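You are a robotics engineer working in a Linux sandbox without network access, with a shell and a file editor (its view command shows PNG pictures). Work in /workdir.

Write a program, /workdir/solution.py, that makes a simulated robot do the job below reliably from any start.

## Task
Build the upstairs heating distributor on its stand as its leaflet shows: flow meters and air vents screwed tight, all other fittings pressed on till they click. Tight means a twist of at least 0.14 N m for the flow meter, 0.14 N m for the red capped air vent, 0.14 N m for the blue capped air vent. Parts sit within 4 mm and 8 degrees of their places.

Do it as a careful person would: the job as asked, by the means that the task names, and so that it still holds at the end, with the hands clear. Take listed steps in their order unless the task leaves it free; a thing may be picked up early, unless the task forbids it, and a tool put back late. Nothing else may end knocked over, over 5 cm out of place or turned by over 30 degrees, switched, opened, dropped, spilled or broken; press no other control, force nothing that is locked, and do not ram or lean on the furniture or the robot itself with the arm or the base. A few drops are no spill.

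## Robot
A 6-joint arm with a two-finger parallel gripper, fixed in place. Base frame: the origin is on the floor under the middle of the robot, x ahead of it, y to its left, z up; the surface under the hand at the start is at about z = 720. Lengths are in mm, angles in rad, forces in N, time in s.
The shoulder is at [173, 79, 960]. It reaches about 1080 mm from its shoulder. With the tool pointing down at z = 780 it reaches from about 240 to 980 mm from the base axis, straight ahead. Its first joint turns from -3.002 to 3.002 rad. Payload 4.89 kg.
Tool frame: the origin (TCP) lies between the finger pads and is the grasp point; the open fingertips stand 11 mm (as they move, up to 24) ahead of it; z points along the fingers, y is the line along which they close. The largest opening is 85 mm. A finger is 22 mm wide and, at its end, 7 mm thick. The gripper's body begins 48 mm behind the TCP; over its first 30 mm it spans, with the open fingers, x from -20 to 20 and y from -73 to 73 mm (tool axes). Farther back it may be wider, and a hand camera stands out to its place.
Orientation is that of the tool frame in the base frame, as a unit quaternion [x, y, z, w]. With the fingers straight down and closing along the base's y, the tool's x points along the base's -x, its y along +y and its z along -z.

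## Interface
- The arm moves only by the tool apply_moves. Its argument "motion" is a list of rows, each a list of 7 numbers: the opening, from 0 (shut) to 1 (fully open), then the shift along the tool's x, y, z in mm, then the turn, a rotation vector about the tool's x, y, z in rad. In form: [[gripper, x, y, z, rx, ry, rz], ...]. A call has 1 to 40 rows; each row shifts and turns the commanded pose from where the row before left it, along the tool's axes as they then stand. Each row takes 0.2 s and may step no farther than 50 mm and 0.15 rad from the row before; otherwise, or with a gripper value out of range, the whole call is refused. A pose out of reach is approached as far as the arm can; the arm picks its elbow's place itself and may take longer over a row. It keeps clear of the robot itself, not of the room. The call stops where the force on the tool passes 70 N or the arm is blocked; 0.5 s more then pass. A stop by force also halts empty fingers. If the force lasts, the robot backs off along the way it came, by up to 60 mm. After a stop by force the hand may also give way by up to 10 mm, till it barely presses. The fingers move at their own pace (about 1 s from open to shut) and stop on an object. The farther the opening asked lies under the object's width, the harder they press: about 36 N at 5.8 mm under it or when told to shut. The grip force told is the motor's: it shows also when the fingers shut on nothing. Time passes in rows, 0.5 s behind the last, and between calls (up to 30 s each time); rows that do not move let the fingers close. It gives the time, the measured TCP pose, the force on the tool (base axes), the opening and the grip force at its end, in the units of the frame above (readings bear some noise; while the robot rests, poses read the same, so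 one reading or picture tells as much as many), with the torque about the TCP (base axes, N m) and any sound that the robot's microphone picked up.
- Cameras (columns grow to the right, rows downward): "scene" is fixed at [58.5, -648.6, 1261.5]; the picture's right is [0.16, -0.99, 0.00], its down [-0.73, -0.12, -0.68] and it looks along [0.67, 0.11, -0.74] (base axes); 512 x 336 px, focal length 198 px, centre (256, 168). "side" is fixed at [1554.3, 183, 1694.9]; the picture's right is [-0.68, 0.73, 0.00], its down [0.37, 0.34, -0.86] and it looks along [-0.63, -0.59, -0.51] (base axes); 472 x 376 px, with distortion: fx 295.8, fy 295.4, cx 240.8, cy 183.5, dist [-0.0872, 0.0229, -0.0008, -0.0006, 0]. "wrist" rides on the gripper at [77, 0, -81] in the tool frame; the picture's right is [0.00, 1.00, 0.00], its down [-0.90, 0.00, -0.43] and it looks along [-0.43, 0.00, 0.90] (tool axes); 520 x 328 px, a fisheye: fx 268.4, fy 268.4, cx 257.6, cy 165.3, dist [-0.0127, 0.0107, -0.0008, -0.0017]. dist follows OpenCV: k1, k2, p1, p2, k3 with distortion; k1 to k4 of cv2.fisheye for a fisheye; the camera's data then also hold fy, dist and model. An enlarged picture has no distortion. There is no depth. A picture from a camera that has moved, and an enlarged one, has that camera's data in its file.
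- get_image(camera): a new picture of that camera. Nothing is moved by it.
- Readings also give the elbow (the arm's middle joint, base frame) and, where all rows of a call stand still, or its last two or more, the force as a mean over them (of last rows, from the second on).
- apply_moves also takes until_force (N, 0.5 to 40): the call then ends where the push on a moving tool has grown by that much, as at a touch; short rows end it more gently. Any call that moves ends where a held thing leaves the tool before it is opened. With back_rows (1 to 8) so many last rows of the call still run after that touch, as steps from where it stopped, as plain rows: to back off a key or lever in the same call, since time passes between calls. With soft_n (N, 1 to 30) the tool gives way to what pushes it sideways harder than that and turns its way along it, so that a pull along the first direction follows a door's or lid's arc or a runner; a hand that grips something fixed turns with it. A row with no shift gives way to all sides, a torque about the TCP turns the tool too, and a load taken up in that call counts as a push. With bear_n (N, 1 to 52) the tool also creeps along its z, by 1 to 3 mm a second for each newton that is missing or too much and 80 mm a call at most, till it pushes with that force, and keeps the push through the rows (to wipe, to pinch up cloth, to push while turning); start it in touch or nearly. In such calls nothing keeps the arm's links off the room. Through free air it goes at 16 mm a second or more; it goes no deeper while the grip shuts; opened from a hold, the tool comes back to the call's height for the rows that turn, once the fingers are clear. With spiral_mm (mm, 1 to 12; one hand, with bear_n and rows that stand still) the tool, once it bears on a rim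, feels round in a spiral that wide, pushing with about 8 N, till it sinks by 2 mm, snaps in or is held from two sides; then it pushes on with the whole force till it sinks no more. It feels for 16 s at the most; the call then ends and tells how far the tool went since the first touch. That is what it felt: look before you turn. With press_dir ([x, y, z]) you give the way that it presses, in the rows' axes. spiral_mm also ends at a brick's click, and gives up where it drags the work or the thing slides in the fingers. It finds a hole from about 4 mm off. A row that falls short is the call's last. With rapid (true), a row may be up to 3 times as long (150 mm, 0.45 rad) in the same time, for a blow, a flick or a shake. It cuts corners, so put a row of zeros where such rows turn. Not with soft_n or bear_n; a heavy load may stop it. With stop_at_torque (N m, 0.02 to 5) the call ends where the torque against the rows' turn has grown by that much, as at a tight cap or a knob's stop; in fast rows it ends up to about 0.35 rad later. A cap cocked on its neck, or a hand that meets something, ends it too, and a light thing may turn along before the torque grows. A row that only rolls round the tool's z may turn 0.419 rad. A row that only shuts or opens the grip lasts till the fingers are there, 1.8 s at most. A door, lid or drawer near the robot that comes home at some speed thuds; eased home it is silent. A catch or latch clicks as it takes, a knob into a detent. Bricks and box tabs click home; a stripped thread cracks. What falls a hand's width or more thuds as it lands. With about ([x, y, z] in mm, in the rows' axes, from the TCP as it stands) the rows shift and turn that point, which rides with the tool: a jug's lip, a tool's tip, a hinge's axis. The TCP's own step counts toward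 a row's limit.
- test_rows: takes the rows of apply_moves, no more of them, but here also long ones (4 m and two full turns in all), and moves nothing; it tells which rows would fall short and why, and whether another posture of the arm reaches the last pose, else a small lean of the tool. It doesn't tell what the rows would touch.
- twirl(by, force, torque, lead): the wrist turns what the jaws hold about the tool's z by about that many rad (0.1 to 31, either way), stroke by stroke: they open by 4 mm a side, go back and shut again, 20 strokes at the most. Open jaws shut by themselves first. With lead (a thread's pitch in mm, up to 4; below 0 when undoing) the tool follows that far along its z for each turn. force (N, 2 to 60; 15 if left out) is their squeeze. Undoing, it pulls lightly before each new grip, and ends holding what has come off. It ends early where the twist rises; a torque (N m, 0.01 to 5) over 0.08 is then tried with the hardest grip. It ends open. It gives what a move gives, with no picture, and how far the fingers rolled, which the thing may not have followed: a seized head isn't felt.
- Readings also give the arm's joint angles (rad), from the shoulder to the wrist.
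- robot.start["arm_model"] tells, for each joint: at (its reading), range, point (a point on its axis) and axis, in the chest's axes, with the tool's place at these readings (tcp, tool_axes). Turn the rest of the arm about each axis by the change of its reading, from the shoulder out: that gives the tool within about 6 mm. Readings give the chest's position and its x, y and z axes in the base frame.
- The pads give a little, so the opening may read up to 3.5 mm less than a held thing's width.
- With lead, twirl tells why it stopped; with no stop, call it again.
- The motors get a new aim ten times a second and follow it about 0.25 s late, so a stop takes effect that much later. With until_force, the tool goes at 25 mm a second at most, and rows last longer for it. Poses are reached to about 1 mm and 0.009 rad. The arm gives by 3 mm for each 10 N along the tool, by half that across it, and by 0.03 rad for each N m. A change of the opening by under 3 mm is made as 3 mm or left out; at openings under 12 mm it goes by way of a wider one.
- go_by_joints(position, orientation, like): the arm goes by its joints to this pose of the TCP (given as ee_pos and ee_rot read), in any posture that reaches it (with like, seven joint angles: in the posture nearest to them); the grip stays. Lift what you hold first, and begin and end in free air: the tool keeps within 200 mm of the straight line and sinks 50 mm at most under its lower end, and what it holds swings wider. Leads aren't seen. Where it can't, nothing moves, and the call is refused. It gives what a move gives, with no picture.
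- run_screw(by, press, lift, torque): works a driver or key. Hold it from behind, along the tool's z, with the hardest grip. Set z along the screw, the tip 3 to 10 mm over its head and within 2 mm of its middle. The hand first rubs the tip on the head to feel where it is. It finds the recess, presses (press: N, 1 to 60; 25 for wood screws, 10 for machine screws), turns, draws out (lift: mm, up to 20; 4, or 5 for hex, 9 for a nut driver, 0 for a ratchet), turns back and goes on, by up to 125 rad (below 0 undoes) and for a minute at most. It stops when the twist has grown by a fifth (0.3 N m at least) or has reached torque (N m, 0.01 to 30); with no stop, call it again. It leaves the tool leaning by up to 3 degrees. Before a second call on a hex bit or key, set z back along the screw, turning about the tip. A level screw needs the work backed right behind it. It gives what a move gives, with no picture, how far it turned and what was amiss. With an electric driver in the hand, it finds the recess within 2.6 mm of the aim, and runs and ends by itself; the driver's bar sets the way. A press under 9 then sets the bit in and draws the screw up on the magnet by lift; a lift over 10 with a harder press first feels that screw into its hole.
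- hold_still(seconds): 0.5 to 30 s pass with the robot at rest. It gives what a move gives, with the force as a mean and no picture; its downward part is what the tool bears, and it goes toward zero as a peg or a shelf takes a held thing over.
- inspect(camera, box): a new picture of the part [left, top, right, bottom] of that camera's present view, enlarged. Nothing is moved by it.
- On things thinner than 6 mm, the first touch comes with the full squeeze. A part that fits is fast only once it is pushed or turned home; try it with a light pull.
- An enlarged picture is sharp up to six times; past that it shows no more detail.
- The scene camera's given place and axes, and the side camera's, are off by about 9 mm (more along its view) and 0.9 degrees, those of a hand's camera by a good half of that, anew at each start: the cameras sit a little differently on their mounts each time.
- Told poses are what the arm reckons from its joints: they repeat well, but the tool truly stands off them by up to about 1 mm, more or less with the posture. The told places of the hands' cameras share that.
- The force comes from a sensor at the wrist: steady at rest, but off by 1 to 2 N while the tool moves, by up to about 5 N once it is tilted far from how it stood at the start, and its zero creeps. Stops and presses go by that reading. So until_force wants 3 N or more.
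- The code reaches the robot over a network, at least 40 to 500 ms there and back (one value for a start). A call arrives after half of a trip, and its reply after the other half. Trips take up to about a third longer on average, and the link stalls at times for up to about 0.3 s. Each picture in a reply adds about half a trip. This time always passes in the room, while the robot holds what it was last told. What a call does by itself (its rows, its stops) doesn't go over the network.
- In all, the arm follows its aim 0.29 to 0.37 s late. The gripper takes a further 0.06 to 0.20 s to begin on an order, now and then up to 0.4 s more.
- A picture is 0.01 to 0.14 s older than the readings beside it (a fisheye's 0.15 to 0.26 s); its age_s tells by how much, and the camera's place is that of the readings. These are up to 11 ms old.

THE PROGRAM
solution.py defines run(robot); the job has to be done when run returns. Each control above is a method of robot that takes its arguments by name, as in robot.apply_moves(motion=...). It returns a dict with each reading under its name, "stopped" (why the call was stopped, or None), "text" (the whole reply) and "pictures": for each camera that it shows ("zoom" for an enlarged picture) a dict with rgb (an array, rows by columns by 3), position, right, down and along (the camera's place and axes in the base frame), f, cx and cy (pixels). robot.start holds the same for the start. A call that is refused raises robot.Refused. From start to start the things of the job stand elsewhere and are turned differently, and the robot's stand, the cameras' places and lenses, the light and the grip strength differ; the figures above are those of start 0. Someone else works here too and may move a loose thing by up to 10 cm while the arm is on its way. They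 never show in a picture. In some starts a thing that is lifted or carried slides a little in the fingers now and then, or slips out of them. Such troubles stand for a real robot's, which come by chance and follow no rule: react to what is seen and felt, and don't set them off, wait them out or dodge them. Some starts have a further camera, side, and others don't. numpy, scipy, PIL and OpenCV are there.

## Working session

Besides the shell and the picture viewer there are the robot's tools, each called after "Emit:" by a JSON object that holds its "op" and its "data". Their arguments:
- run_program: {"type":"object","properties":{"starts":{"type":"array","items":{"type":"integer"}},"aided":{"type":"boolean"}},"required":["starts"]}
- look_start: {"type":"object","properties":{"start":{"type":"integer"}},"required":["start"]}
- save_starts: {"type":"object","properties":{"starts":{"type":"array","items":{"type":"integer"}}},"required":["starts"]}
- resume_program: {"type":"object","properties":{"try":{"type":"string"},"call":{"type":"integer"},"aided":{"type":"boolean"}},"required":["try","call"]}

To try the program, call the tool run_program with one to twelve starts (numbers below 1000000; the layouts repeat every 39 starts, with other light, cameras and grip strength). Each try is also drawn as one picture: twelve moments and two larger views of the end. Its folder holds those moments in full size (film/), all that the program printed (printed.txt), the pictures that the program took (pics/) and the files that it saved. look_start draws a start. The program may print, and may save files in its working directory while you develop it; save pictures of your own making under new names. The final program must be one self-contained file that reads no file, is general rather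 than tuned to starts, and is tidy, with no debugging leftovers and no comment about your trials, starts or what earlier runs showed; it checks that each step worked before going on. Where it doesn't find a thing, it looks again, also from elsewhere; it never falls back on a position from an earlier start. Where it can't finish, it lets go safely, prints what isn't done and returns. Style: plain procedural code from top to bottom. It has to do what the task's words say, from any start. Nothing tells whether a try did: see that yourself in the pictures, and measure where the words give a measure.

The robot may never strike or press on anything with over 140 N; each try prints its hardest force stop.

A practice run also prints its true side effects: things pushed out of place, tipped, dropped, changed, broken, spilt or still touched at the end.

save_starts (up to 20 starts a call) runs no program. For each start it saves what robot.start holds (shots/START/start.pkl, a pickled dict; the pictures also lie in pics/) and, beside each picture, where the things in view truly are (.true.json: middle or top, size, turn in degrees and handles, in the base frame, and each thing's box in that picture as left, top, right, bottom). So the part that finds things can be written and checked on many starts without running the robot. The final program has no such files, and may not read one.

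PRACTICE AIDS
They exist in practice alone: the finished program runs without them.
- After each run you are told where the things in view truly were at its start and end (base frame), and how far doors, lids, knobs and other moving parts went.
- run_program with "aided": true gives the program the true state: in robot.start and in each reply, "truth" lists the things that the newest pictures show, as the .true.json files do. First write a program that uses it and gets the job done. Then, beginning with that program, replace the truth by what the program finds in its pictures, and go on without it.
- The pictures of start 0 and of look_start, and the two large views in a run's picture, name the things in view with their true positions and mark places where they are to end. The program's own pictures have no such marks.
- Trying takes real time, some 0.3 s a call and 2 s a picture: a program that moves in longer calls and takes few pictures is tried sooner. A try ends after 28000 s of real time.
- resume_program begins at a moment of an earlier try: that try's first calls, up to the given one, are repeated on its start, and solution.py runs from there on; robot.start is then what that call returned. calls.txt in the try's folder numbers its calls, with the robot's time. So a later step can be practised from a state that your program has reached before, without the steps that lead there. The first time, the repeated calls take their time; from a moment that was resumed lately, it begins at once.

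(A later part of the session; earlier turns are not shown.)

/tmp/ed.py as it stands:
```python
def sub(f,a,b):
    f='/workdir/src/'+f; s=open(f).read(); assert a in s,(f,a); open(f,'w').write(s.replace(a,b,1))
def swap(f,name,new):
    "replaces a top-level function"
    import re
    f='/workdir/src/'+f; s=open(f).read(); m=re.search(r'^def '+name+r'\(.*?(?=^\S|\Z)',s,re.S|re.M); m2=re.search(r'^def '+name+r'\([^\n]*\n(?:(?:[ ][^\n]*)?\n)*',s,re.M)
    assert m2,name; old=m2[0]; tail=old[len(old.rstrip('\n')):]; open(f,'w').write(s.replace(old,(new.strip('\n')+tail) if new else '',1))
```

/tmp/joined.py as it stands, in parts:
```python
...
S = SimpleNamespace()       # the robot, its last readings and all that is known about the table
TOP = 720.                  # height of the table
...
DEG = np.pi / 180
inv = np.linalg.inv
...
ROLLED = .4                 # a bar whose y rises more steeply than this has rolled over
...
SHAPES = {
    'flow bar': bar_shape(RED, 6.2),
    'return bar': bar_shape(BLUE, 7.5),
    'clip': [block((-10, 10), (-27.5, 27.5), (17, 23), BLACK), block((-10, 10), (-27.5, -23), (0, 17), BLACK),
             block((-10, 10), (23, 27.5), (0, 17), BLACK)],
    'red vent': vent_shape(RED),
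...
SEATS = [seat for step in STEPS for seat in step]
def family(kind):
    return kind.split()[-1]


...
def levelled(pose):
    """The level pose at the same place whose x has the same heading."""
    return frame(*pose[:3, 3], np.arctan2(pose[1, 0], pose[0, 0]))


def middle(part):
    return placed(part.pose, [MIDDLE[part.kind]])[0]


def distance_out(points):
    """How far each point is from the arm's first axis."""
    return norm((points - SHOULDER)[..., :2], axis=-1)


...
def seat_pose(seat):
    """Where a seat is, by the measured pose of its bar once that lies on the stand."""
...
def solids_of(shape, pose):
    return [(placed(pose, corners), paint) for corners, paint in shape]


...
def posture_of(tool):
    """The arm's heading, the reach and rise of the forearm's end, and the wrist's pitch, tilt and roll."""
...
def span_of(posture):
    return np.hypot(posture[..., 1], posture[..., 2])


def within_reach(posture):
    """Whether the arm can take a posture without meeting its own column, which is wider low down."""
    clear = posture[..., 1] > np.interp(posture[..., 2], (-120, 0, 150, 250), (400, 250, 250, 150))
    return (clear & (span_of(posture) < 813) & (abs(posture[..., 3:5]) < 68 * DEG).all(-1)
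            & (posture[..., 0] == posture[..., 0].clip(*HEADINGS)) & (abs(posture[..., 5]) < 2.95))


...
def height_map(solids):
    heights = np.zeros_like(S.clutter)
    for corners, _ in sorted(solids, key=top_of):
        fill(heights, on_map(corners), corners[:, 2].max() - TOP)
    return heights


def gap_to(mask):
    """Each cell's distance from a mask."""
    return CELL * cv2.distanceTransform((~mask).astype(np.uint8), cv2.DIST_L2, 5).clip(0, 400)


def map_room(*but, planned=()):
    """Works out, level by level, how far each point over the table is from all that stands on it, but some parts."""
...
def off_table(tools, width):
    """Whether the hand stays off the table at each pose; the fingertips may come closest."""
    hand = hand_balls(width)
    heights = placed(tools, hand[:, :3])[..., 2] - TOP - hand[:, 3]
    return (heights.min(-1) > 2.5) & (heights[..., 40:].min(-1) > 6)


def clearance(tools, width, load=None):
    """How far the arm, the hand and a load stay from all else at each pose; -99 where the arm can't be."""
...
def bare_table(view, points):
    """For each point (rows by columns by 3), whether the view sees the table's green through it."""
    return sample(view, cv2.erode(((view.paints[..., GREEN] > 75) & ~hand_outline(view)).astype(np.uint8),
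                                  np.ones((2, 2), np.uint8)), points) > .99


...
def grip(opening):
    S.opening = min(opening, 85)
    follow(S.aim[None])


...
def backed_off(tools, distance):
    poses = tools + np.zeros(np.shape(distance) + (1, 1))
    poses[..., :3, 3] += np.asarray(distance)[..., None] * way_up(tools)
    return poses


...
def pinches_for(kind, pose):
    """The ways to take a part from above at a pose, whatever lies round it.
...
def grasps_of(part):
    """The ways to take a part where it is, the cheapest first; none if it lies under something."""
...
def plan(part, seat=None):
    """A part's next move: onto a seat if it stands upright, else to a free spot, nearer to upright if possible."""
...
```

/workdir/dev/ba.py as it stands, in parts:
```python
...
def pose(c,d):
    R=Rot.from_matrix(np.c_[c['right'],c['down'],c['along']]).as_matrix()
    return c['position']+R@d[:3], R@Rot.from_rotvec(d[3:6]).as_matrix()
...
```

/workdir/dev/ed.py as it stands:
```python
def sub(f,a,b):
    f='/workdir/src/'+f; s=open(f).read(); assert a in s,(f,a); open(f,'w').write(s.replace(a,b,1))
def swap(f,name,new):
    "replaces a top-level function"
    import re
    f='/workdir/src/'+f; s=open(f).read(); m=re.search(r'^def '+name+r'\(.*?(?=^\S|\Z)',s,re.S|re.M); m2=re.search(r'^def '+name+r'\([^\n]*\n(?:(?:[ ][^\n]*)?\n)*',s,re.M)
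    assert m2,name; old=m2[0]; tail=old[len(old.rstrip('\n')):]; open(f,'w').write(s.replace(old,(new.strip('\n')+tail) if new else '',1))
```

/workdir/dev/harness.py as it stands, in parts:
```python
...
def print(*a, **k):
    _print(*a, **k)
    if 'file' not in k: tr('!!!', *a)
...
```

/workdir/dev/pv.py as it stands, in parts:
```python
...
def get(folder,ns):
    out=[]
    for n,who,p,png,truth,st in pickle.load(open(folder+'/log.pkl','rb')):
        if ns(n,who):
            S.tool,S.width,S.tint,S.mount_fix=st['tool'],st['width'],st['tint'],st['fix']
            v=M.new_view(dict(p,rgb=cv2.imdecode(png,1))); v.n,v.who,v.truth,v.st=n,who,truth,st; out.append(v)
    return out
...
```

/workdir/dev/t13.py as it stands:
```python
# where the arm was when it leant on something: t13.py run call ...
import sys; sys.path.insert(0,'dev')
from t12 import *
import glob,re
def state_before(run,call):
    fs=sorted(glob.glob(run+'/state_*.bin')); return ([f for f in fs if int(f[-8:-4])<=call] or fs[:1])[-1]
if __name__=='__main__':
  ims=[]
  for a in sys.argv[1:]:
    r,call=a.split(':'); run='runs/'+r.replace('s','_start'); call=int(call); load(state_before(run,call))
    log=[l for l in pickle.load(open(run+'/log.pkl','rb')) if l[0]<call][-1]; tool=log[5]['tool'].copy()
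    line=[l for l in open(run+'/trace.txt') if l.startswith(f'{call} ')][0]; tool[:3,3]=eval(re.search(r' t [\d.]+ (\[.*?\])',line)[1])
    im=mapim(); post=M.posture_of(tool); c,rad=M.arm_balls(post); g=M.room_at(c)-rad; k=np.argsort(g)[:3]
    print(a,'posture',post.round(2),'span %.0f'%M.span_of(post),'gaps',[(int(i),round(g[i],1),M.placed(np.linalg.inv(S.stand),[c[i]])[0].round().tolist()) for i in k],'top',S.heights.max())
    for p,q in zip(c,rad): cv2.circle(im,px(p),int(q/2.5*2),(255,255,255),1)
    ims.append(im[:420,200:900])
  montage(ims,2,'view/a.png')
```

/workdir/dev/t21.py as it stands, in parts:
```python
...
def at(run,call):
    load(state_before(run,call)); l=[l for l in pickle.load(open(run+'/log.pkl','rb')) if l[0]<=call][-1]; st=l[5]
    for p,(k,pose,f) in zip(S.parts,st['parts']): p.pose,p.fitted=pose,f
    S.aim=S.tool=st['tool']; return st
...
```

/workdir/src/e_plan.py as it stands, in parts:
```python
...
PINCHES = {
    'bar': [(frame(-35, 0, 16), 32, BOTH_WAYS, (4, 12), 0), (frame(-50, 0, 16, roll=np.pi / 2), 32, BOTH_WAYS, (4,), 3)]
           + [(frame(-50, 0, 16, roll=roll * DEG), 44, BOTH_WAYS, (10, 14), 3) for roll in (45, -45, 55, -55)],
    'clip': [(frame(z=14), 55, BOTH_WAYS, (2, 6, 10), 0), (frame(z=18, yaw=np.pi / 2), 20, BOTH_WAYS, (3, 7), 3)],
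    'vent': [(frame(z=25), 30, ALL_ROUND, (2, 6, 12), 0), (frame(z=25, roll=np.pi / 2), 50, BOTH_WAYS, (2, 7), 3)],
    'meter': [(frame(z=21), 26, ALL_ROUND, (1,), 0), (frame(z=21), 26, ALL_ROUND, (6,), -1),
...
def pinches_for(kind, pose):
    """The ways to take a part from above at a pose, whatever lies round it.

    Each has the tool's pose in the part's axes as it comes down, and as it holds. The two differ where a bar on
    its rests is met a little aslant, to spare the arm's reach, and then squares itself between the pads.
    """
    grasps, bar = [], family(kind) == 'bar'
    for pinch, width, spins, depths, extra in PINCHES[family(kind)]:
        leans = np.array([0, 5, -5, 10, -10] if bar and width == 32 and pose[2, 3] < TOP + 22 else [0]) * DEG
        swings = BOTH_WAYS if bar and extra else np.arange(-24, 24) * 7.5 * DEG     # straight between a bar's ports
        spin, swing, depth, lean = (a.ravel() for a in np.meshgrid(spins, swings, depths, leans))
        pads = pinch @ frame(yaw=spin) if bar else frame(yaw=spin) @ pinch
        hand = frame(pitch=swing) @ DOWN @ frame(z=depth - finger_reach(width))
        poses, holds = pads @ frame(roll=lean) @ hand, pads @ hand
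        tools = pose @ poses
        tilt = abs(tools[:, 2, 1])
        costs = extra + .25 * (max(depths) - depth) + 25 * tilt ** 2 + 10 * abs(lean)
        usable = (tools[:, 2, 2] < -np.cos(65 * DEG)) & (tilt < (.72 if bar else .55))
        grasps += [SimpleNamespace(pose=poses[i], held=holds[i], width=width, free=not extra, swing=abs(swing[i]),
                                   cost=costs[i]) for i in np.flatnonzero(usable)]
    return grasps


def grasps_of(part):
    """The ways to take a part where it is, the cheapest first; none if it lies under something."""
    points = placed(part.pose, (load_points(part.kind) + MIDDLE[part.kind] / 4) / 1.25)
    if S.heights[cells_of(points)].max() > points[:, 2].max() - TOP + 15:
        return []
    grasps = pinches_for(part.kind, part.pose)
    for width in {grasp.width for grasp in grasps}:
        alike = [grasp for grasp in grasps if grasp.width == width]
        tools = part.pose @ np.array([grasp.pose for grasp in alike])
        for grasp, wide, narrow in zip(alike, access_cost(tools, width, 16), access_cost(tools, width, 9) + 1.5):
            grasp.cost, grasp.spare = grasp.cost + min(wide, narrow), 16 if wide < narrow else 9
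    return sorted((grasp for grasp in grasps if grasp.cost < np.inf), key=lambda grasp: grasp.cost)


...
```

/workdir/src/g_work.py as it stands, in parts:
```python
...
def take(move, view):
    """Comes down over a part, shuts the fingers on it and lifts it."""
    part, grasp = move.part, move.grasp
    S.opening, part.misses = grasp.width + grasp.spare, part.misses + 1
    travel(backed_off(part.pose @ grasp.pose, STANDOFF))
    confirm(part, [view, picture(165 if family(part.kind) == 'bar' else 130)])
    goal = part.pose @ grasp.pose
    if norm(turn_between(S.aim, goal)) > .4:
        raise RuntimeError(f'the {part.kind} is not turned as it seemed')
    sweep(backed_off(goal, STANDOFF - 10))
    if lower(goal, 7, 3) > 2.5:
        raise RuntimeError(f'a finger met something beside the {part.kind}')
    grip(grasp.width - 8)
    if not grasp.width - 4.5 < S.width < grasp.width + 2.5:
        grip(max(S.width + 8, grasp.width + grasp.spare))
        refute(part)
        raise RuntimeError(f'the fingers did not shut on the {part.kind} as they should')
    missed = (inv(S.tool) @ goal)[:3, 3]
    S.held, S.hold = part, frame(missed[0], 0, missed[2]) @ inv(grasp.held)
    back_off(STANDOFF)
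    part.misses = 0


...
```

View /workdir/view/a.png

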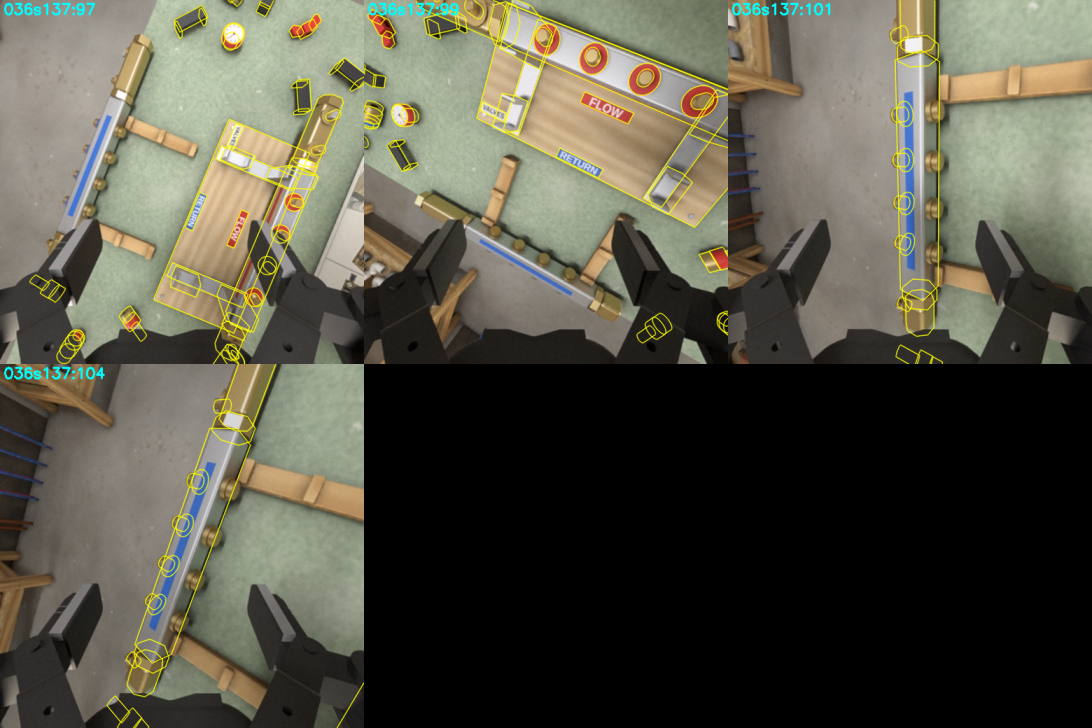

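```bash
cd /workdir; for r in runs/02[3-9]_* runs/03[016]_*; do [ -f $r/trace.txt ] && grep -B2 "left the fingers" $r/trace.txt | grep -v '^--' | sed 's/ F \[.*\] w / w /; s/; the commanded.*//' | cut -c1-150 | tr '\n' '|' | sed "s#^#$r #" | sed 's/|\([0-9]\+ [a-z_\/]*back_off\)/\n      \1/g' | cut -c1-330 | grep . ; done; cat /tmp/rake.txt | grep -c DONE
```

```text
runs/023_start0 167 take/grip 1  t 444.3 [739.4, -79.4, 750.2] w 29.7
      168 take/back_off 5  t 446.6 [739.5, -79.4, 809.9] w 19.1 stopped in row 5: the held thing left the tool|!!! Setback: the blue vent left the fingers.|450 take/grip 1  t 1680.5 [354.6, -663.0, 759.6] w 39.6
      451 take/back_off 5  t 1682.8 [354.6, -663.2, 819.8] w 31.9 stopped in row 5: the held thing left the tool|!!! Setback: the actuator left the fingers.|
runs/023_start23 405 take/back_off 5  t 1490.4 [792.0, 114.4, 824.0] w 25.7|406 screw_on/bring/travel 14  t 1492.7 [782.5, 25.3, 949.7] w 18.5 heard: thud stopped in row 6: the held thing left the tool|!!! Setback: the meter left the fingers.|559 take/grip 1  t 1981.9 [827.8, -49.4, 760.2] w 39.1
      560 take/back_off 5  t 1983.9 [827.7, -49.8, 820.1] w 32.4 stopped in row 5: the held thing left the tool|!!! Setback: the actuator left the fingers.|610 take/grip 1  t 2103.8 [552.7, -622.2, 753.4] w 54.0
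      611 take/back_off 5  t 2106.0 [552.9, -621.9, 813.6] w 46.1 stopped in row 5: the held thing left the tool|!!! Setback: the blue handle left the fingers.|
runs/023_start3 223 take/grip 1  t 753.0 [601.3, -134.0, 750.3] w 25.7
      224 take/back_off 5  t 755.0 [601.1, -133.8, 811.1] w 16.4 stopped in row 5: the held thing left the tool|!!! Setback: the meter left the fingers.
      363 take/back_off 5  t 1375.7 [679.2, -526.3, 808.8] w 25.7|364 set_down/bring/travel 25  t 1381.4 [558.9, -171.7, 880.9] w 17.9 heard: thud stopped in row 23: the held thing left the tool|!!! Setback: the meter left the fingers.
      516 take/back_off 5  t 1872.6 [664.5, -158.6, 820.4] w 39.8|517 press_on/bring/travel 14  t 1874.5 [665.1, -159.0, 987.2] w 32.4 heard: thud stopped in row 4: the held thing left the tool|!!! Setback: the actuator left the fingers.|
runs/025_start29 364 take/back_off 5  t 1215.1 [764.8, -125.8, 823.7] w 25.5|365 screw_on/bring/travel 13  t 1217.3 [717.6, -229.8, 949.5] w 18.4 heard: thud, thud stopped in row 6: the held thing left the tool|!!! Setback: the meter left the fingers.
      466 take/back_off 5  t 1654.1 [821.2, -140.0, 819.6] w 39.6|467 press_on/bring/travel 15  t 1656.3 [770.8, -279.0, 912.4] w 31.5 heard: thud stopped in row 6: the held thing left the tool|!!! Setback: the actuator left the fingers.|
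runs/025_start7 171 take/back_off 5  t 382.4 [612.7, -684.5, 806.5] w 29.6|172 set_down/bring/travel 8  t 384.6 [553.4, -625.7, 780.1] w 22.1 stopped in row 7: the held thing left the tool|!!! Setback: the blue vent left the fingers.|
runs/031_start82 305 set_down/bring/travel 25  t 964.5 [486.8, -266.8, 780.9] w 26.0|306 set_down/lower 12 {'until_force': 4} t 966.5 [487.4, -267.8, 754.8] w 17.6 stopped in row 6: the held thing left the tool|!!! Setback: the meter left the fingers.
      319 take/back_off 5  t 992.0 [515.0, -251.4, 824.1] w 25.6|320 screw_on/bring/travel 8  t 993.7 [575.9, -250.5, 890.5] w 18.4 stopped in row 4: the held thing left the tool|!!! Setback: the meter left the fingers.|410 set_down/bring/travel 29  t 1364.7 [442.4, -453.8, 779.8] w 25.6|411 set_down/lower 12 {'until_force': 4} 
      438 take/back_off 5  t 1511.1 [516.6, -492.5, 806.8] w 32.0 stopped in row 5: the held thing left the tool|!!! Setback: the actuator left the fingers.|
runs/031_start83 85 take/back_off 5  t 202.8 [790.7, -415.6, 821.0] w 32.0|86 lay_in/bring/travel 6  t 204.9 [670.4, -296.2, 826.5] w 24.0 stopped in row 6: the held thing left the tool|!!! Setback: the return bar left the fingers.|
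runs/031_start84 342 take/back_off 5  t 1214.3 [793.0, -270.1, 823.7] w 25.7|343 screw_on/bring/travel 10  t 1216.7 [644.7, -322.8, 920.0] w 18.3 heard: thud stopped in row 8: the held thing left the tool|!!! Setback: the meter left the fingers.
      496 take/back_off 5  t 1651.8 [670.6, -143.5, 806.9] w 39.4|497 set_down/bring/travel 20  t 1656.4 [675.8, -154.8, 819.9] w 32.4 stopped in row 19: the held thing left the tool|!!! Setback: the actuator left the fingers.
      522 take/back_off 5  t 1705.5 [672.8, -140.9, 807.3] w 39.8|523 set_down/bring/travel 23  t 1707.9 [674.9, -143.6, 811.3] w 31.6 stopped in row 9: the held thing left the tool|!!! Setback: the actuator left the fingers.|
runs/031_start87 78 take/grip 1  t 206.5 [685.5, -591.9, 760.2] w 32.0
      79 take/back_off 5  t 208.2 [685.6, -592.8, 819.6] w 21.6 stopped in row 5: the held thing left the tool|!!! Setback: the return bar left the fingers.
      473 take/back_off 5  t 1743.5 [762.5, -69.0, 818.6] w 39.1|474 press_on/bring/travel 17  t 1745.8 [749.2, -140.7, 1002.3] w 32.4 heard: thud stopped in row 6: the held thing left the tool|!!! Setback: the actuator left the fingers.|
runs/031_start89 295 take/back_off 5  t 1060.5 [868.5, -266.7, 808.6] w 25.9|296 set_down/bring/travel 18  t 1065.8 [812.5, -120.3, 779.7] w 17.3 stopped in row 18: the held thing left the tool|!!! Setback: the meter left the fingers.|334 take/grip 1  t 1260.4 [786.2, -122.1, 764.2] w 25.2
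      335 take/back_off 5  t 1262.8 [786.2, -122.1, 824.1] w 18.0 stopped in row 5: the held thing left the tool|!!! Setback: the meter left the fingers.
      526 take/back_off 5  t 1992.5 [820.7, -172.0, 819.4] w 39.6|527 press_on/bring/travel 13  t 1994.5 [820.7, -172.4, 997.5] w 32.4 heard: thud stopped in row 4: the held thing left the tool|!!! Setback: the actuator left the fingers.|607 take/grip 1  t 2221.2 [722.8, -414.0, 749.4] w 54.0
      608 take/back_off 5  t 2223.4 [722.5, -413.8, 809.1] w 43.2 stopped in row 5: the held thing left the tool|!!! Setback: the red handle left the fingers.|
runs/031_start93 195 set_down/bring/travel 19  t 449.0 [472.7, -665.7, 784.4] w 25.3|196 set_down/lower 12 {'until_force': 4} t 449.4 [472.6, -665.6, 784.0] w 22.0 stopped in row 1: the held thing left the tool|!!! Setback: the blue vent left the fingers.
      325 take/back_off 5  t 997.2 [737.7, -141.5, 808.4] w 25.5|326 set_down/bring/travel 36  t 1004.0 [808.4, -252.1, 950.1] w 17.6 heard: thud stopped in row 30: the held thing left the tool|!!! Setback: the meter left the fingers.|
runs/031_start94 201 take/grip 1  t 569.6 [787.9, -43.3, 749.1] w 29.7
      202 take/back_off 5  t 571.6 [788.1, -43.2, 809.0] w 19.3 stopped in row 5: the held thing left the tool|!!! Setback: the red vent left the fingers.|366 take/grip 1  t 1333.9 [785.1, -47.3, 764.1] w 25.5
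      367 take/back_off 5  t 1335.7 [785.0, -47.9, 823.2] w 14.3 stopped in row 5: the held thing left the tool|!!! Setback: the meter left the fingers.|570 take/grip 1  t 1887.6 [908.1, -170.8, 759.5] w 39.2
      571 take/back_off 5  t 1889.6 [907.9, -170.5, 820.3] w 32.5 stopped in row 5: the held thing left the tool|!!! Setback: the actuator left the fingers.|
runs/036_start137 93 work_on/take/back_off 5  t 247.2 [785.5, -554.1, 819.4] w 31.9|94 lay_in/bring/travel 6  t 249.1 [724.7, -494.0, 857.5] w 24.4 stopped in row 4: the held thing left the tool|!!! Setback: the return bar left the fingers.|
runs/036_start138 262 work_on/take/back_off 5  t 761.5 [953.4, -183.4, 809.3] w 25.8|263 set_down/bring/travel 24  t 763.2 [941.3, -202.4, 900.3] w 17.5 stopped in row 4: the held thing left the tool|!!! Setback: the meter left the fingers.
      496 work_on/take/back_off 5  t 1689.7 [839.0, -2.3, 807.0] w 35.7|497 set_down/bring/travel 17  t 1690.6 [839.0, -2.2, 811.1] w 30.8 stopped in row 1: the held thing left the tool|!!! Setback: the actuator left the fingers.|
runs/036_start141 251 work_on/take/back_off 5  t 781.3 [671.6, 107.1, 824.1] w 25.2|252 screw_on/bring/travel 15  t 783.1 [671.8, 78.1, 919.7] w 18.5 stopped in row 4: the held thing left the tool|!!! Setback: the meter left the fingers.
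      563 work_on/take/back_off 5  t 1889.5 [684.1, -441.2, 806.9] w 54.0|564 set_down/bring/travel 22  t 1891.2 [686.2, -437.1, 903.7] w 45.2 stopped in row 4: the held thing left the tool|!!! Setback: the red handle left the fingers.|
runs/036_start142 51 work_on/take/back_off 5  t 121.1 [600.8, -153.2, 810.1] w 50.8|52 set_down/bring/travel 19  t 124.2 [585.3, -135.2, 791.3] w 43.7 stopped in row 11: the held thing left the tool|!!! Setback: the actuator left the fingers.|478 work_on/take/grip 1  t 1697.5 [586.0, -137.8, 750.0] w 39.3
      479 work_on/take/back_off 5  t 1699.5 [585.9, -137.8, 810.4] w 32.3 stopped in row 5: the held thing left the tool|!!! Setback: the actuator left the fingers.|
runs/036_start93 51 work_on/take/back_off 5  t 114.3 [548.4, -155.6, 816.8] w 50.8|52 set_down/bring/travel 15  t 117.7 [641.8, 15.7, 846.0] w 44.0 stopped in row 13: the held thing left the tool|!!! Setback: the actuator left the fingers.|184 work_on/take/grip 1  t 412.9 [522.7, -703.6, 748.9] w 29.7
      185 work_on/take/back_off 5  t 414.5 [522.4, -703.7, 807.8] w 22.0 stopped in row 5: the held thing left the tool|!!! Setback: the blue vent left the fingers.
      198 work_on/take/back_off 5  t 441.2 [518.6, -707.9, 809.0] w 29.7|199 set_down/bring/travel 19  t 443.2 [511.2, -696.0, 841.6] w 21.6 heard: thud stopped in row 6: the held thing left the tool|!!! Setback: the blue vent left the fingers.|
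runs/036_start94 206 work_on/take/grip 1  t 586.5 [788.3, -44.9, 751.3] w 29.7
      207 work_on/take/back_off 5  t 588.3 [788.0, -44.8, 810.8] w 22.4 stopped in row 5: the held thing left the tool|!!! Setback: the red vent left the fingers.
      220 work_on/take/back_off 5  t 619.2 [790.6, -42.6, 807.1] w 29.7|221 set_down/bring/travel 22  t 624.8 [822.1, -93.5, 786.8] w 20.4 heard: thud stopped in row 22: the held thing left the tool|!!! Setback: the red vent left the fingers.
      351 work_on/take/back_off 5  t 1295.4 [689.2, -5.4, 808.3] w 25.5|352 set_down/bring/travel 30  t 1301.7 [753.8, -25.5, 917.7] w 18.5 heard: thud stopped in row 26: the held thing left the tool|!!! Setback: the meter left the fingers.|422 work_on/take/grip 1  t 1564.0 [967.0, -100.9, 754.0] w 39.5
      423 work_on/take/back_off 5  t 1565.8 [975.3, -87.6, 810.9] w 31.6 stopped in row 5: the held thing left the tool|!!! Setback: the actuator left the fingers.
      474 work_on/take/back_off 5  t 1684.2 [839.2, -94.1, 806.2] w 39.2|475 set_down/bring/travel 17  t 1686.1 [837.8, -96.4, 920.1] w 31.9 stopped in row 4: the held thing left the tool|!!! Setback: the actuator left the fingers.|
22
```

```bash
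cd /workdir; cat /tmp/rake.txt | tr '\n' ' ' | sed 's/ t \([0-9]*\) /\n/g; s/  */ /g' | grep -v "^[0-9]*: DONE" | cut -c1-420; cat > dev/t34.py <<'E'
import sys; sys.path.insert(0,'dev')
from t21 import *
at('runs/036_start137',104); bar=S.parts[1]
for v in get('runs/036_start137',lambda n,w:96<n<105):
    bare = M.bare_table(v, S.grid) & S.table & (S.clutter < 70); S.clutter[bare], S.bare[bare] = 0, True
S.clutter[(M.gap_to(M.height_map(M.solids_of(M.SHAPES[bar.kind],bar.pose))>0)<12)&(S.clutter<75)]=0
M.map_room(bar); q=np.linalg.inv(S.stand)@bar.pose; print(q[:3,3],Rot.from_matrix(q[:3,:3]).as_euler('ZYX',degrees=True),M.distance_out(M.middle(bar)),sp(M.SHOULDER))
for g in M.pinches_for(bar.kind,bar.pose):
    T=bar.pose@g.pose; P=M.posture_of(T)
    if M.span_of(P)<830: print(g.width,(np.linalg.inv(S.stand)@T)[:3,2].round(2),M.span_of(P).round(),M.within_reach(P),M.off_table(T,g.width+9),M.clearance(T,44),M.clearance(T,53),[float(M.clearance(M.backed_off(T,h),53)) for h in (15,35,60)],M.span_of(M.posture_of(M.backed_off(T,60))))
print([(g.width,round(g.cost)) for g in M.grasps_of(bar)])
m=M.plan(bar,M.seat_pose(M.SEATS[1]))
def show(m):
    q=m and np.linalg.inv(S.stand)@m.goal
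    print('  ->',m and (round(m.cost,1),m.final,m.grasp.width,q[:3,3].round(),Rot.from_matrix(q[:3,:3]).as_euler('ZYX',degrees=True).round(),(np.linalg.inv(S.stand)@m.goal@m.grasp.held)[:3,2].round(2)))
show(m)
while m and not m.final:
    bar.pose=m.goal if m.goal[2,2]<.7 else M.levelled(m.goal); m=M.plan(bar,M.seat_pose(M.SEATS[1])); show(m)
E
python dev/t34.py
```

```text
0: move clip [-337. 217.] -> [-350. -50.] c17 w20 DONE
1: move blue vent [-465. -223.] -> [-324. -122.] c36 w30 move actuator [ 298. -224.] -> [410. 40.] c19 w40 DONE
2: move meter [ 341. -176.] -> [460. 130.] c14 w26 move meter [ 252. -248.] -> [416. 6.] c38 w58 DONE
3: move meter [ 267. -235.] -> [346. 143.] c32 w26 move meter [ 394. -184.] -> [404. 105.] c32 w26 DONE
5: move meter [413. -47.] -> [280. 200.] c15 w26 move meter [ 373. -139.] -> [257. 74.] c33 w26 DONE
6: move red vent [ 379. -221.] -> [-380. 100.] c21 w30 DONE
9: move meter [ 302. -221.] -> [233. 160.] c32 w26 move meter [ 384. -193.] -> [246. 286.] c35 w26 DONE
10: move actuator [ 232. -244.] -> [340. 150.] c18 w40 move meter [ 416. -215.] -> [331. 69.] c36 w26 DONE
12: move actuator [ 222. -262.] -> [-310. -130.] c17 w40 take sw22 c10.4 rake meter [ 309. -242.] r986 c10.0 -> [ 284. -225.] 959 move meter [ 284. -225.] -> [-426. -103.] c40 w58 DONE
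13: move actuator [419. -50.] -> [260. 234.] c36 w40 move actuator [ 223. -208.] -> [377. 205.] c38 w51.5 take sw22 c3.5 rake actuator [ 306. -199.] r991 c3.2 -> [ 298. -140.] 936 move actuator [ 298. -140.] -> [204. 150.] c36 w51.5 take sw22 c10.0 rake actuator [ 396. -202.] r1043 c9.7 -> [ 329. -122.] 938 move actuator [ 329. -122.] -> [331. 266.] c36 w40 DONE
14: move actuator [ 246. -221.] -> [370. 140.] c15 w40 move red vent [ 411. -108.] -> [370. 240.] c17 w30 move meter [ 373. -176.] -> [354. 38.] c40 w58 DONE
17: move red handle [-423. -209.] -> [-380. -60.] c16 w54 take sw7 c11.8 rake meter [ 81. -262.] r977 c11.8 -> [ 58. -243.] 954 rake actuator [ 298. -245.] r1025 c8.2 -> [ 306. -155.] 947 move actuator [ 306. -155.] -> [315. 19.] c36 w40 move meter [ 58. -243.] -> [-300. 170.] c17 w26 take sw22 c8.6 rake actuator [ 388. -208.] r1031 c8.3 -> [ 388. -103.] 940 move actuator [ 388. -103.] -> [461. 143.] c36 w51.5 DONE
19: move red handle [-414. -195.] -> [-350. 40.] c16 w54 move clip [-343. -231.] -> [-410. 90.] c17 w20 take sw7 c8.8 rake meter [ 310. -221.] r989 c8.8 -> [ 294. -196.] 959 move meter [ 294. -196.] -> [454. 145.] c36 w58 DONE
20: move actuator [435. -41.] -> [286. 20.] c36 w40 move blue dial [-432. -242.] -> [-360. 70.] c13 w37.5 move actuator [ 400. -134.] -> [289. 296.] c39 w40 take sw15 c5.5 rake red vent [ 312. -187.] r1000 c5.3 -> [ 264. -151.] 946 move red vent [ 264. -151.] -> [360. 340.] c18 w30 take sw30 c11.6 rake meter [ 233. -270.] r1042 c10.2 -> [ 248. -166.] 953 move meter [ 248. -166.] -> [197. 181.] c34 w26 DONE
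21: move actuator [ 399. -115.] -> [373. 264.] c39 w40 take sw15 c11.4 rake meter [ 346. -208.] r1007 c11.1 -> [ 378. -108.] 950 move meter [ 378. -108.] -> [-312. 106.] c39 w58 DONE
22: move actuator [ 220. -216.] -> [370. 150.] c16 w40 move red vent [ 401. -135.] -> [301. 92.] c35 w30 move meter [ 317. -184.] -> [185. 285.] c40 w58 DONE
23: move meter [ 306. -155.] -> [253. 241.] c35 w26 take sw15 c5.3 rake actuator [ 402. -170.] r1020 c5.1 -> [ 372. -101.] 948 move actuator [ 372. -101.] -> [370. 280.] c16 w40 DONE
24: move red vent [ 387. -171.] -> [220. 180.] c18 w30 DONE
25: move meter [ 374. -229.] -> [376. -76.] c35 w26 DONE
26: take sw15 c7.3 rake meter [ 355. -228.] r971 c7.1 -> [ 330. -210.] 943 move meter [ 330. -210.] -> [ 253. -133.] c35 w26 DONE
[  -5.03 -254.39   24.19] [  1.47  -0.23 104.19] 981.1423545030863 [-159.  697.]
44 [ 0.02 -0.51 -0.86] 749.0 True False -99.0 -99.0 [21.971003374396332, 25.0, 34.0] 716.4450836891117
44 [ 0.02 -0.51 -0.86] 752.0 True False -99.0 -99.0 [22.0, 24.0, 34.0] 718.5281883271767
44 [ 0.02 -0.51 -0.86] 749.0 True False -99.0 -99.0 [21.971003374396332, 25.0, 34.0] 716.4450836891119
44 [ 0.02 -0.51 -0.86] 752.0 True False -99.0 -99.0 [22.0, 24.0, 34.0] 718.5281883271767
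44 [ 0.01 -0.35 -0.93] 780.0 True False -99.0 -99.0 [2.0, 18.731143940966604, 39.59238119399424] 759.5464863266906
44 [ 0.01 -0.35 -0.93] 782.0 True False -99.0 -99.0 [2.0, 22.0, 37.5] 760.7997781347221
44 [ 0.01 -0.35 -0.93] 780.0 True False -99.0 -99.0 [2.0, 18.73114394096683, 39.59238119399424] 759.5464863266905
44 [ 0.01 -0.35 -0.93] 782.0 True False -99.0 -99.0 [2.0, 22.0, 37.5] 760.7997781347221
[]
  -> None
```

```bash
cd /workdir; cat > /tmp/e.py <<'E'
import sys; sys.path.insert(0,'dev')
from ed import *
sub('e_plan.py','''The two differ where a bar on
    its rests is met a little aslant, to spare the arm's reach, and then squares itself between the pads.
    """
    grasps, bar = [], family(kind) == 'bar'
    for pinch, width, spins, depths, extra in PINCHES[family(kind)]:
        leans = np.array([0, 5, -5, 10, -10] if bar and width == 32 and pose[2, 3] < TOP + 22 else [0]) * DEG
''','''The two differ where a bar that
    is free to roll is met aslant, to spare the arm's reach, and then squares itself between the pads.
    """
    grasps, bar = [], family(kind) == 'bar'
    slant = 35 if abs(pose[2, 1]) > ROLLED else 10 if pose[2, 3] < TOP + 22 else 0
    for pinch, width, spins, depths, extra in PINCHES[family(kind)]:
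        leans = np.arange(-slant, slant + 1, 5) * DEG if bar and width == 32 else [0]
''')
sub('e_plan.py','''        grasps += [SimpleNamespace(pose=poses[i], held=holds[i], width=width, free=not extra, swing=abs(swing[i]),
                                   cost=costs[i]) for i in np.flatnonzero(usable)]''','''        grasps += [SimpleNamespace(pose=poses[i], held=holds[i], width=width, across=width + 10 * (abs(lean[i]) > .2),
                                   free=not extra, swing=abs(swing[i]), cost=costs[i]) for i in np.flatnonzero(usable)]''')
sub('e_plan.py','''    for width in {grasp.width for grasp in grasps}:
        alike = [grasp for grasp in grasps if grasp.width == width]''','''    for width in {grasp.across for grasp in grasps}:
        alike = [grasp for grasp in grasps if grasp.across == width]''')
sub('g_work.py','''S.opening, part.misses = grasp.width + grasp.spare''','''S.opening, part.misses = grasp.across + grasp.spare''')
sub('g_work.py','''grip(max(S.width + 8, grasp.width + grasp.spare))''','''grip(max(S.width + 8, grasp.across + grasp.spare))''')
E
python /tmp/e.py; sed -i 's/g.width+9/g.across+9/; s/print(g.width,(np/print(g.across,(np/' dev/t34.py; python dev/t34.py | awk 'NR==1 || !/^44/' | cut -c1-200
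```

```text
[  -5.03 -254.39   24.19] [  1.47  -0.23 104.19] 981.1423545030863 [-159.  697.]
42 [ 0.02 -0.72 -0.7 ] 716.0 True False -99.0 -99.0 [-10.5, -11.5, -5.5] 667.4642294511361
42 [ 0.02 -0.65 -0.76] 723.0 True False -99.0 -99.0 [15.5, 16.5, 25.5] 679.928975234148
42 [ 0.02 -0.72 -0.7 ] 722.0 True False -99.0 -99.0 [-99.0, -12.0, -7.5] 673.8035737110046
42 [ 0.02 -0.65 -0.76] 729.0 True False -99.0 -99.0 [11.0, 16.5, 20.5] 685.5883088712164
42 [ 0.02 -0.65 -0.76] 723.0 True False -99.0 -99.0 [15.5, 16.5, 25.5] 679.928975234148
42 [ 0.02 -0.72 -0.7 ] 716.0 True False -99.0 -99.0 [-10.5, -11.5, -5.5] 667.4642294511361
42 [ 0.02 -0.65 -0.76] 729.0 True False -99.0 -99.0 [11.0, 16.5, 20.5] 685.5883088712164
42 [ 0.02 -0.72 -0.7 ] 722.0 True False -99.0 -99.0 [-99.0, -12.0, -7.5] 673.8035737110046
42 [ 0.15 -0.71 -0.69] 713.0 True False -99.0 -99.0 [-12.5, -16.0, -7.0] 664.834435450788
42 [ 0.15 -0.64 -0.75] 721.0 True False -99.0 -99.0 [11.0, 13.5, 21.0] 677.2530617904738
42 [ 0.15 -0.71 -0.69] 720.0 True False -99.0 -99.0 [-99.0, -15.5, -12.5] 671.2638163823749
42 [ 0.15 -0.64 -0.75] 727.0 True False -99.0 -99.0 [-99.0, 12.0, 19.0] 683.0000740755829
42 [-0.11 -0.65 -0.75] 730.0 True False -99.0 -99.0 [13.0, 22.5, 23.0] 686.5726120484157
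42 [-0.11 -0.71 -0.69] 722.0 True False -99.0 -99.0 [-10.5, -13.0, -5.0] 674.4248875091637
42 [-0.11 -0.65 -0.75] 736.0 True False -99.0 -99.0 [17.0, 20.0, 32.5] 691.9944525854228
42 [-0.11 -0.71 -0.69] 729.0 True False -99.0 -99.0 [-99.0, -5.5, -10.5] 680.5075029722008
42 [ 0.28 -0.69 -0.67] 716.0 True False -99.0 -99.0 [-16.0, -18.0, -11.0] 666.564780522548
42 [ 0.28 -0.62 -0.73] 723.0 True False -99.0 -99.0 [7.5, 10.5, 20.0] 678.58279924393
42 [ 0.28 -0.69 -0.67] 722.0 True False -99.0 -99.0 [-99.0, -18.0, -13.5] 672.914047842225
42 [ 0.28 -0.62 -0.73] 729.0 True False -99.0 -99.0 [-99.0, 7.5, 14.5] 684.2638226715806
42 [-0.24 -0.64 -0.73] 740.0 True False -99.0 -99.0 [11.921700551478807, 25.0, 40.5] 696.9662108486395
42 [-0.24 -0.7  -0.67] 733.0 True False -99.0 -99.0 [-8.0, -2.0, -3.0] 685.4774788858666
42 [-0.24 -0.64 -0.73] 746.0 True False -99.0 -99.0 [-99.0, 24.0, 33.5] 702.0139505455913
42 [-0.24 -0.7  -0.67] 739.0 True False -99.0 -99.0 [-99.0, -4.0, -3.0] 691.1519075255528
42 [ 0.4  -0.65 -0.64] 722.0 True False -99.0 -99.0 [-17.5, -18.0, -11.0] 672.4616466846189
42 [ 0.4  -0.59 -0.7 ] 728.0 True False -99.0 -99.0 [5.0, 9.5, 15.0] 683.7666227374896
42 [ 0.4  -0.65 -0.64] 728.0 True False -99.0 -99.0 [-99.0, -17.5, -16.5] 678.5695903890088
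42 [ 0.4  -0.59 -0.7 ] 734.0 True False -99.0 -99.0 [-99.0, 9.0, 13.5] 689.2338243355324
42 [-0.36 -0.61 -0.7 ] 754.0 True False -99.0 -99.0 [-1.5, 19.5, 32.5] 710.730952420508
42 [-0.36 -0.67 -0.65] 748.0 True False -99.0 -99.0 [-8.867876068792157, -5.0, 6.0] 700.1969469121773
42 [-0.36 -0.61 -0.7 ] 759.0 True False -99.0 -99.0 [-99.0, 9.633273446302155, 30.5] 715.288809378322
42 [-0.36 -0.67 -0.65] 753.0 True False -99.0 -99.0 [-99.0, -5.5, 3.5] 705.336472977593
42 [ 0.52 -0.61 -0.6 ] 732.0 True False -99.0 -99.0 [-6.5, -2.5, 0.0] 682.1065095704415
42 [ 0.52 -0.55 -0.65] 738.0 True False -99.0 -99.0 [9.5, 17.0, 20.0] 692.4651077891463
42 [ 0.52 -0.61 -0.6 ] 738.0 True False -99.0 -99.0 [-99.0, -7.5, -4.5] 687.8317341094361
42 [ 0.52 -0.55 -0.65] 743.0 True False -99.0 -99.0 [-99.0, 14.5, 17.5] 697.5845906442826
42 [-0.48 -0.58 -0.66] 771.0 True False -99.0 -99.0 [-26.71825973464138, 0.0, 22.776989252914518] 727.3491724872468
42 [-0.48 -0.63 -0.61] 766.0 True False -99.0 -99.0 [-30.88788119654987, -7.719575370230814, 4.0] 717.9988226797352
42 [-0.48 -0.58 -0.66] 775.0 True False -99.0 -99.0 [-99.0, -10.512995732790614, 20.5] 731.3273100386945
42 [-0.48 -0.63 -0.61] 771.0 True False -99.0 -99.0 [-99.0, -11.0, -2.0] 722.5079418571901
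42 [ 0.63 -0.55 -0.55] 745.0 True False -99.0 -99.0 [-99.0, 4.0, 4.5] 694.8608962762656
42 [ 0.62 -0.5  -0.6 ] 750.0 True False -99.0 -99.0 [1.5, 12.5, 30.0] 704.1647805748377
42 [ 0.63 -0.55 -0.55] 751.0 True False -99.0 -99.0 [-99.0, 5.0, 3.5] 700.0885339525519
42 [ 0.62 -0.5  -0.6 ] 755.0 True False -99.0 -99.0 [-99.0, 13.0, 28.5] 708.8204026859875
42 [-0.59 -0.53 -0.6 ] 790.0 True False -99.0 -99.0 [-50.0, -29.5, 2.0] 746.1815544846429
42 [-0.59 -0.58 -0.56] 786.0 True False -99.0 -99.0 [-99.0, -29.5, -1.0] 738.157137114964
42 [-0.59 -0.53 -0.6 ] 793.0 True False -99.0 -99.0 [-99.0, -36.542349134331744, -6.535038075712919] 749.518455897023
42 [-0.59 -0.58 -0.56] 790.0 True False -99.0 -99.0 [-99.0, -40.0, -9.0] 741.9751351751746
42 [ 0.72 -0.49 -0.49] 761.0 True False -99.0 -99.0 [-99.0, 3.5, 6.0] 709.8796861831562
42 [ 0.72 -0.44 -0.53] 764.0 True False -99.0 -99.0 [-18.5, 6.5, 23.309221522184544] 718.2163331991944
42 [ 0.72 -0.49 -0.49] 766.0 True False -99.0 -99.0 [-99.0, 2.0, 6.0] 714.5185711434074
42 [ 0.72 -0.44 -0.53] 769.0 True False -99.0 -99.0 [-99.0, 5.5, 23.0] 722.303641245635
42 [-0.69 -0.48 -0.54] 810.0 True False -99.0 -99.0 [-76.0, -59.5, -29.046491367641465] 766.4698936192374
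42 [-0.69 -0.52 -0.5 ] 808.0 True False -99.0 -99.0 [-99.0, -63.0, -31.0] 759.797325720221
42 [-0.69 -0.48 -0.54] 813.0 False False -99.0 -99.0 [-99.0, -63.5, -32.0] 769.1314339347587
42 [-0.69 -0.52 -0.5 ] 811.0 True False -99.0 -99.0 [-99.0, -67.0, -38.26719439879707] 762.8993641874335
42 [ 0.81 -0.38 -0.46] 780.0 True False -99.0 -99.0 [-24.5, -9.5, 20.0] 733.9767155841961
42 [ 0.81 -0.38 -0.46] 784.0 True False -99.0 -99.0 [-99.0, -18.5, 11.5] 737.3699384365511
42 [ 0.81 -0.38 -0.46] 780.0 True False -99.0 -99.0 [-99.0, -9.5, 20.0] 733.9767155841961
42 [ 0.81 -0.38 -0.46] 784.0 True False -99.0 -99.0 [-99.0, -18.5, 11.5] 737.369938436551
42 [-0.69 -0.52 -0.5 ] 808.0 True False -99.0 -99.0 [-99.0, -63.0, -31.0] 759.797325720221
42 [-0.69 -0.48 -0.54] 810.0 True False -99.0 -99.0 [-76.0, -59.5, -29.046491367641465] 766.4698936192374
42 [-0.69 -0.52 -0.5 ] 811.0 True False -99.0 -99.0 [-99.0, -67.0, -38.26719439879707] 762.8993641874335
42 [-0.69 -0.48 -0.54] 813.0 False False -99.0 -99.0 [-99.0, -63.5, -32.0] 769.1314339347588
42 [ 0.72 -0.44 -0.53] 764.0 True False -99.0 -99.0 [-18.5, 6.5, 23.309221522184544] 718.2163331991944
42 [ 0.72 -0.49 -0.49] 761.0 True False -99.0 -99.0 [-99.0, 3.5, 6.0] 709.8796861831562
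42 [ 0.72 -0.44 -0.53] 769.0 True False -99.0 -99.0 [-99.0, 5.5, 23.0] 722.3036412456352
42 [ 0.72 -0.49 -0.49] 766.0 True False -99.0 -99.0 [-99.0, 2.0, 6.0] 714.5185711434074
42 [-0.59 -0.58 -0.56] 786.0 True False -99.0 -99.0 [-99.0, -29.5, -1.0] 738.1571371149641
42 [-0.59 -0.53 -0.6 ] 790.0 True False -99.0 -99.0 [-50.0, -29.5, 2.0] 746.1815544846432
42 [-0.59 -0.58 -0.56] 790.0 True False -99.0 -99.0 [-99.0, -40.0, -9.0] 741.9751351751747
42 [-0.59 -0.53 -0.6 ] 793.0 True False -99.0 -99.0 [-99.0, -36.542349134331744, -6.535038075713146] 749.5184558970233
42 [ 0.62 -0.5  -0.6 ] 750.0 True False -99.0 -99.0 [1.5, 12.5, 30.0] 704.1647805748376
42 [ 0.63 -0.55 -0.55] 745.0 True False -99.0 -99.0 [-99.0, 4.0, 4.5] 694.8608962762659
42 [ 0.62 -0.5  -0.6 ] 755.0 True False -99.0 -99.0 [-99.0, 13.0, 28.5] 708.8204026859875
42 [ 0.63 -0.55 -0.55] 751.0 True False -99.0 -99.0 [-99.0, 5.0, 3.5] 700.0885339525519
42 [-0.48 -0.63 -0.61] 766.0 True False -99.0 -99.0 [-30.88788119654987, -7.719575370230814, 4.0] 717.9988226797352
42 [-0.48 -0.58 -0.66] 771.0 True False -99.0 -99.0 [-26.718259734641833, 0.0, 22.77698925291429] 727.3491724872471
42 [-0.48 -0.63 -0.61] 771.0 True False -99.0 -99.0 [-99.0, -11.0, -2.0] 722.5079418571901
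42 [-0.48 -0.58 -0.66] 775.0 True False -99.0 -99.0 [-99.0, -10.512995732790841, 20.5] 731.3273100386946
42 [ 0.52 -0.55 -0.65] 738.0 True False -99.0 -99.0 [9.5, 17.0, 20.0] 692.4651077891463
42 [ 0.52 -0.61 -0.6 ] 732.0 True False -99.0 -99.0 [-6.5, -2.5, 0.0] 682.1065095704416
42 [ 0.52 -0.55 -0.65] 743.0 True False -99.0 -99.0 [-99.0, 14.5, 17.5] 697.5845906442823
42 [ 0.52 -0.61 -0.6 ] 738.0 True False -99.0 -99.0 [-99.0, -7.5, -4.5] 687.8317341094363
42 [-0.36 -0.67 -0.65] 748.0 True False -99.0 -99.0 [-8.867876068792157, -5.0, 6.0] 700.196946912177
42 [-0.36 -0.61 -0.7 ] 754.0 True False -99.0 -99.0 [-1.5, 19.5, 32.5] 710.7309524205081
42 [-0.36 -0.67 -0.65] 753.0 True False -99.0 -99.0 [-99.0, -5.5, 3.5] 705.3364729775928
42 [-0.36 -0.61 -0.7 ] 759.0 True False -99.0 -99.0 [-99.0, 9.633273446302155, 30.5] 715.288809378322
42 [ 0.4  -0.59 -0.7 ] 728.0 True False -99.0 -99.0 [5.0, 9.5, 15.0] 683.7666227374895
42 [ 0.4  -0.65 -0.64] 722.0 True False -99.0 -99.0 [-17.5, -18.0, -11.0] 672.4616466846189
42 [ 0.4  -0.59 -0.7 ] 734.0 True False -99.0 -99.0 [-99.0, 9.0, 13.5] 689.2338243355322
42 [ 0.4  -0.65 -0.64] 728.0 True False -99.0 -99.0 [-99.0, -17.5, -16.5] 678.5695903890087
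42 [-0.24 -0.7  -0.67] 733.0 True False -99.0 -99.0 [-8.0, -2.0, -3.0] 685.4774788858665
42 [-0.24 -0.64 -0.73] 740.0 True False -99.0 -99.0 [11.92170055147858, 25.0, 40.5] 696.9662108486398
42 [-0.24 -0.7  -0.67] 739.0 True False -99.0 -99.0 [-99.0, -4.0, -3.0] 691.1519075255528
42 [-0.24 -0.64 -0.73] 746.0 True False -99.0 -99.0 [-99.0, 24.0, 33.5] 702.0139505455915
42 [ 0.28 -0.62 -0.73] 723.0 True False -99.0 -99.0 [7.5, 10.5, 20.0] 678.5827992439299
42 [ 0.28 -0.69 -0.67] 716.0 True False -99.0 -99.0 [-16.0, -18.0, -11.0] 666.5647805225478
42 [ 0.28 -0.62 -0.73] 729.0 True False -99.0 -99.0 [-99.0, 7.5, 14.5] 684.2638226715804
42 [ 0.28 -0.69 -0.67] 722.0 True False -99.0 -99.0 [-99.0, -18.0, -13.5] 672.9140478422252
42 [-0.11 -0.71 -0.69] 722.0 True False -99.0 -99.0 [-10.5, -13.0, -5.0] 674.4248875091636
42 [-0.11 -0.65 -0.75] 730.0 True False -99.0 -99.0 [13.0, 22.5, 23.0] 686.5726120484159
42 [-0.11 -0.71 -0.69] 729.0 True False -99.0 -99.0 [-99.0, -5.5, -10.5] 680.5075029722008
42 [-0.11 -0.65 -0.75] 736.0 True False -99.0 -99.0 [17.0, 20.0, 32.5] 691.9944525854227
42 [ 0.15 -0.64 -0.75] 721.0 True False -99.0 -99.0 [11.0, 13.5, 21.0] 677.2530617904738
42 [ 0.15 -0.71 -0.69] 713.0 True False -99.0 -99.0 [-12.5, -16.0, -7.0] 664.834435450788
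42 [ 0.15 -0.64 -0.75] 727.0 True False -99.0 -99.0 [-99.0, 12.0, 19.0] 683.0000740755828
42 [ 0.15 -0.71 -0.69] 720.0 True False -99.0 -99.0 [-99.0, -15.5, -12.5] 671.2638163823749
42 [ 0.01 -0.35 -0.93] 777.0 True True -4.0 -4.0 [8.0, 28.0, 45.47432377152904] 757.2626188068554
42 [ 0.01 -0.27 -0.96] 796.0 True True -16.0 -16.0 [-10.0, 2.0, 20.64049723778453] 782.5029016849675
42 [ 0.01 -0.19 -0.98] 817.0 False True -99.0 -99.0 [-99.0, -44.5, -16.0] 809.2103234685568
42 [ 0.01 -0.19 -0.98] 817.0 False True -99.0 -99.0 [-99.0, -44.5, -16.0] 809.2103234685568
42 [ 0.01 -0.27 -0.96] 796.0 True True -16.0 -16.0 [-10.0, 2.0, 20.64049723778453] 782.5029016849674
42 [ 0.01 -0.35 -0.93] 777.0 True True -4.0 -4.0 [8.0, 28.0, 45.47432377152904] 757.2626188068555
[]
  -> None
```

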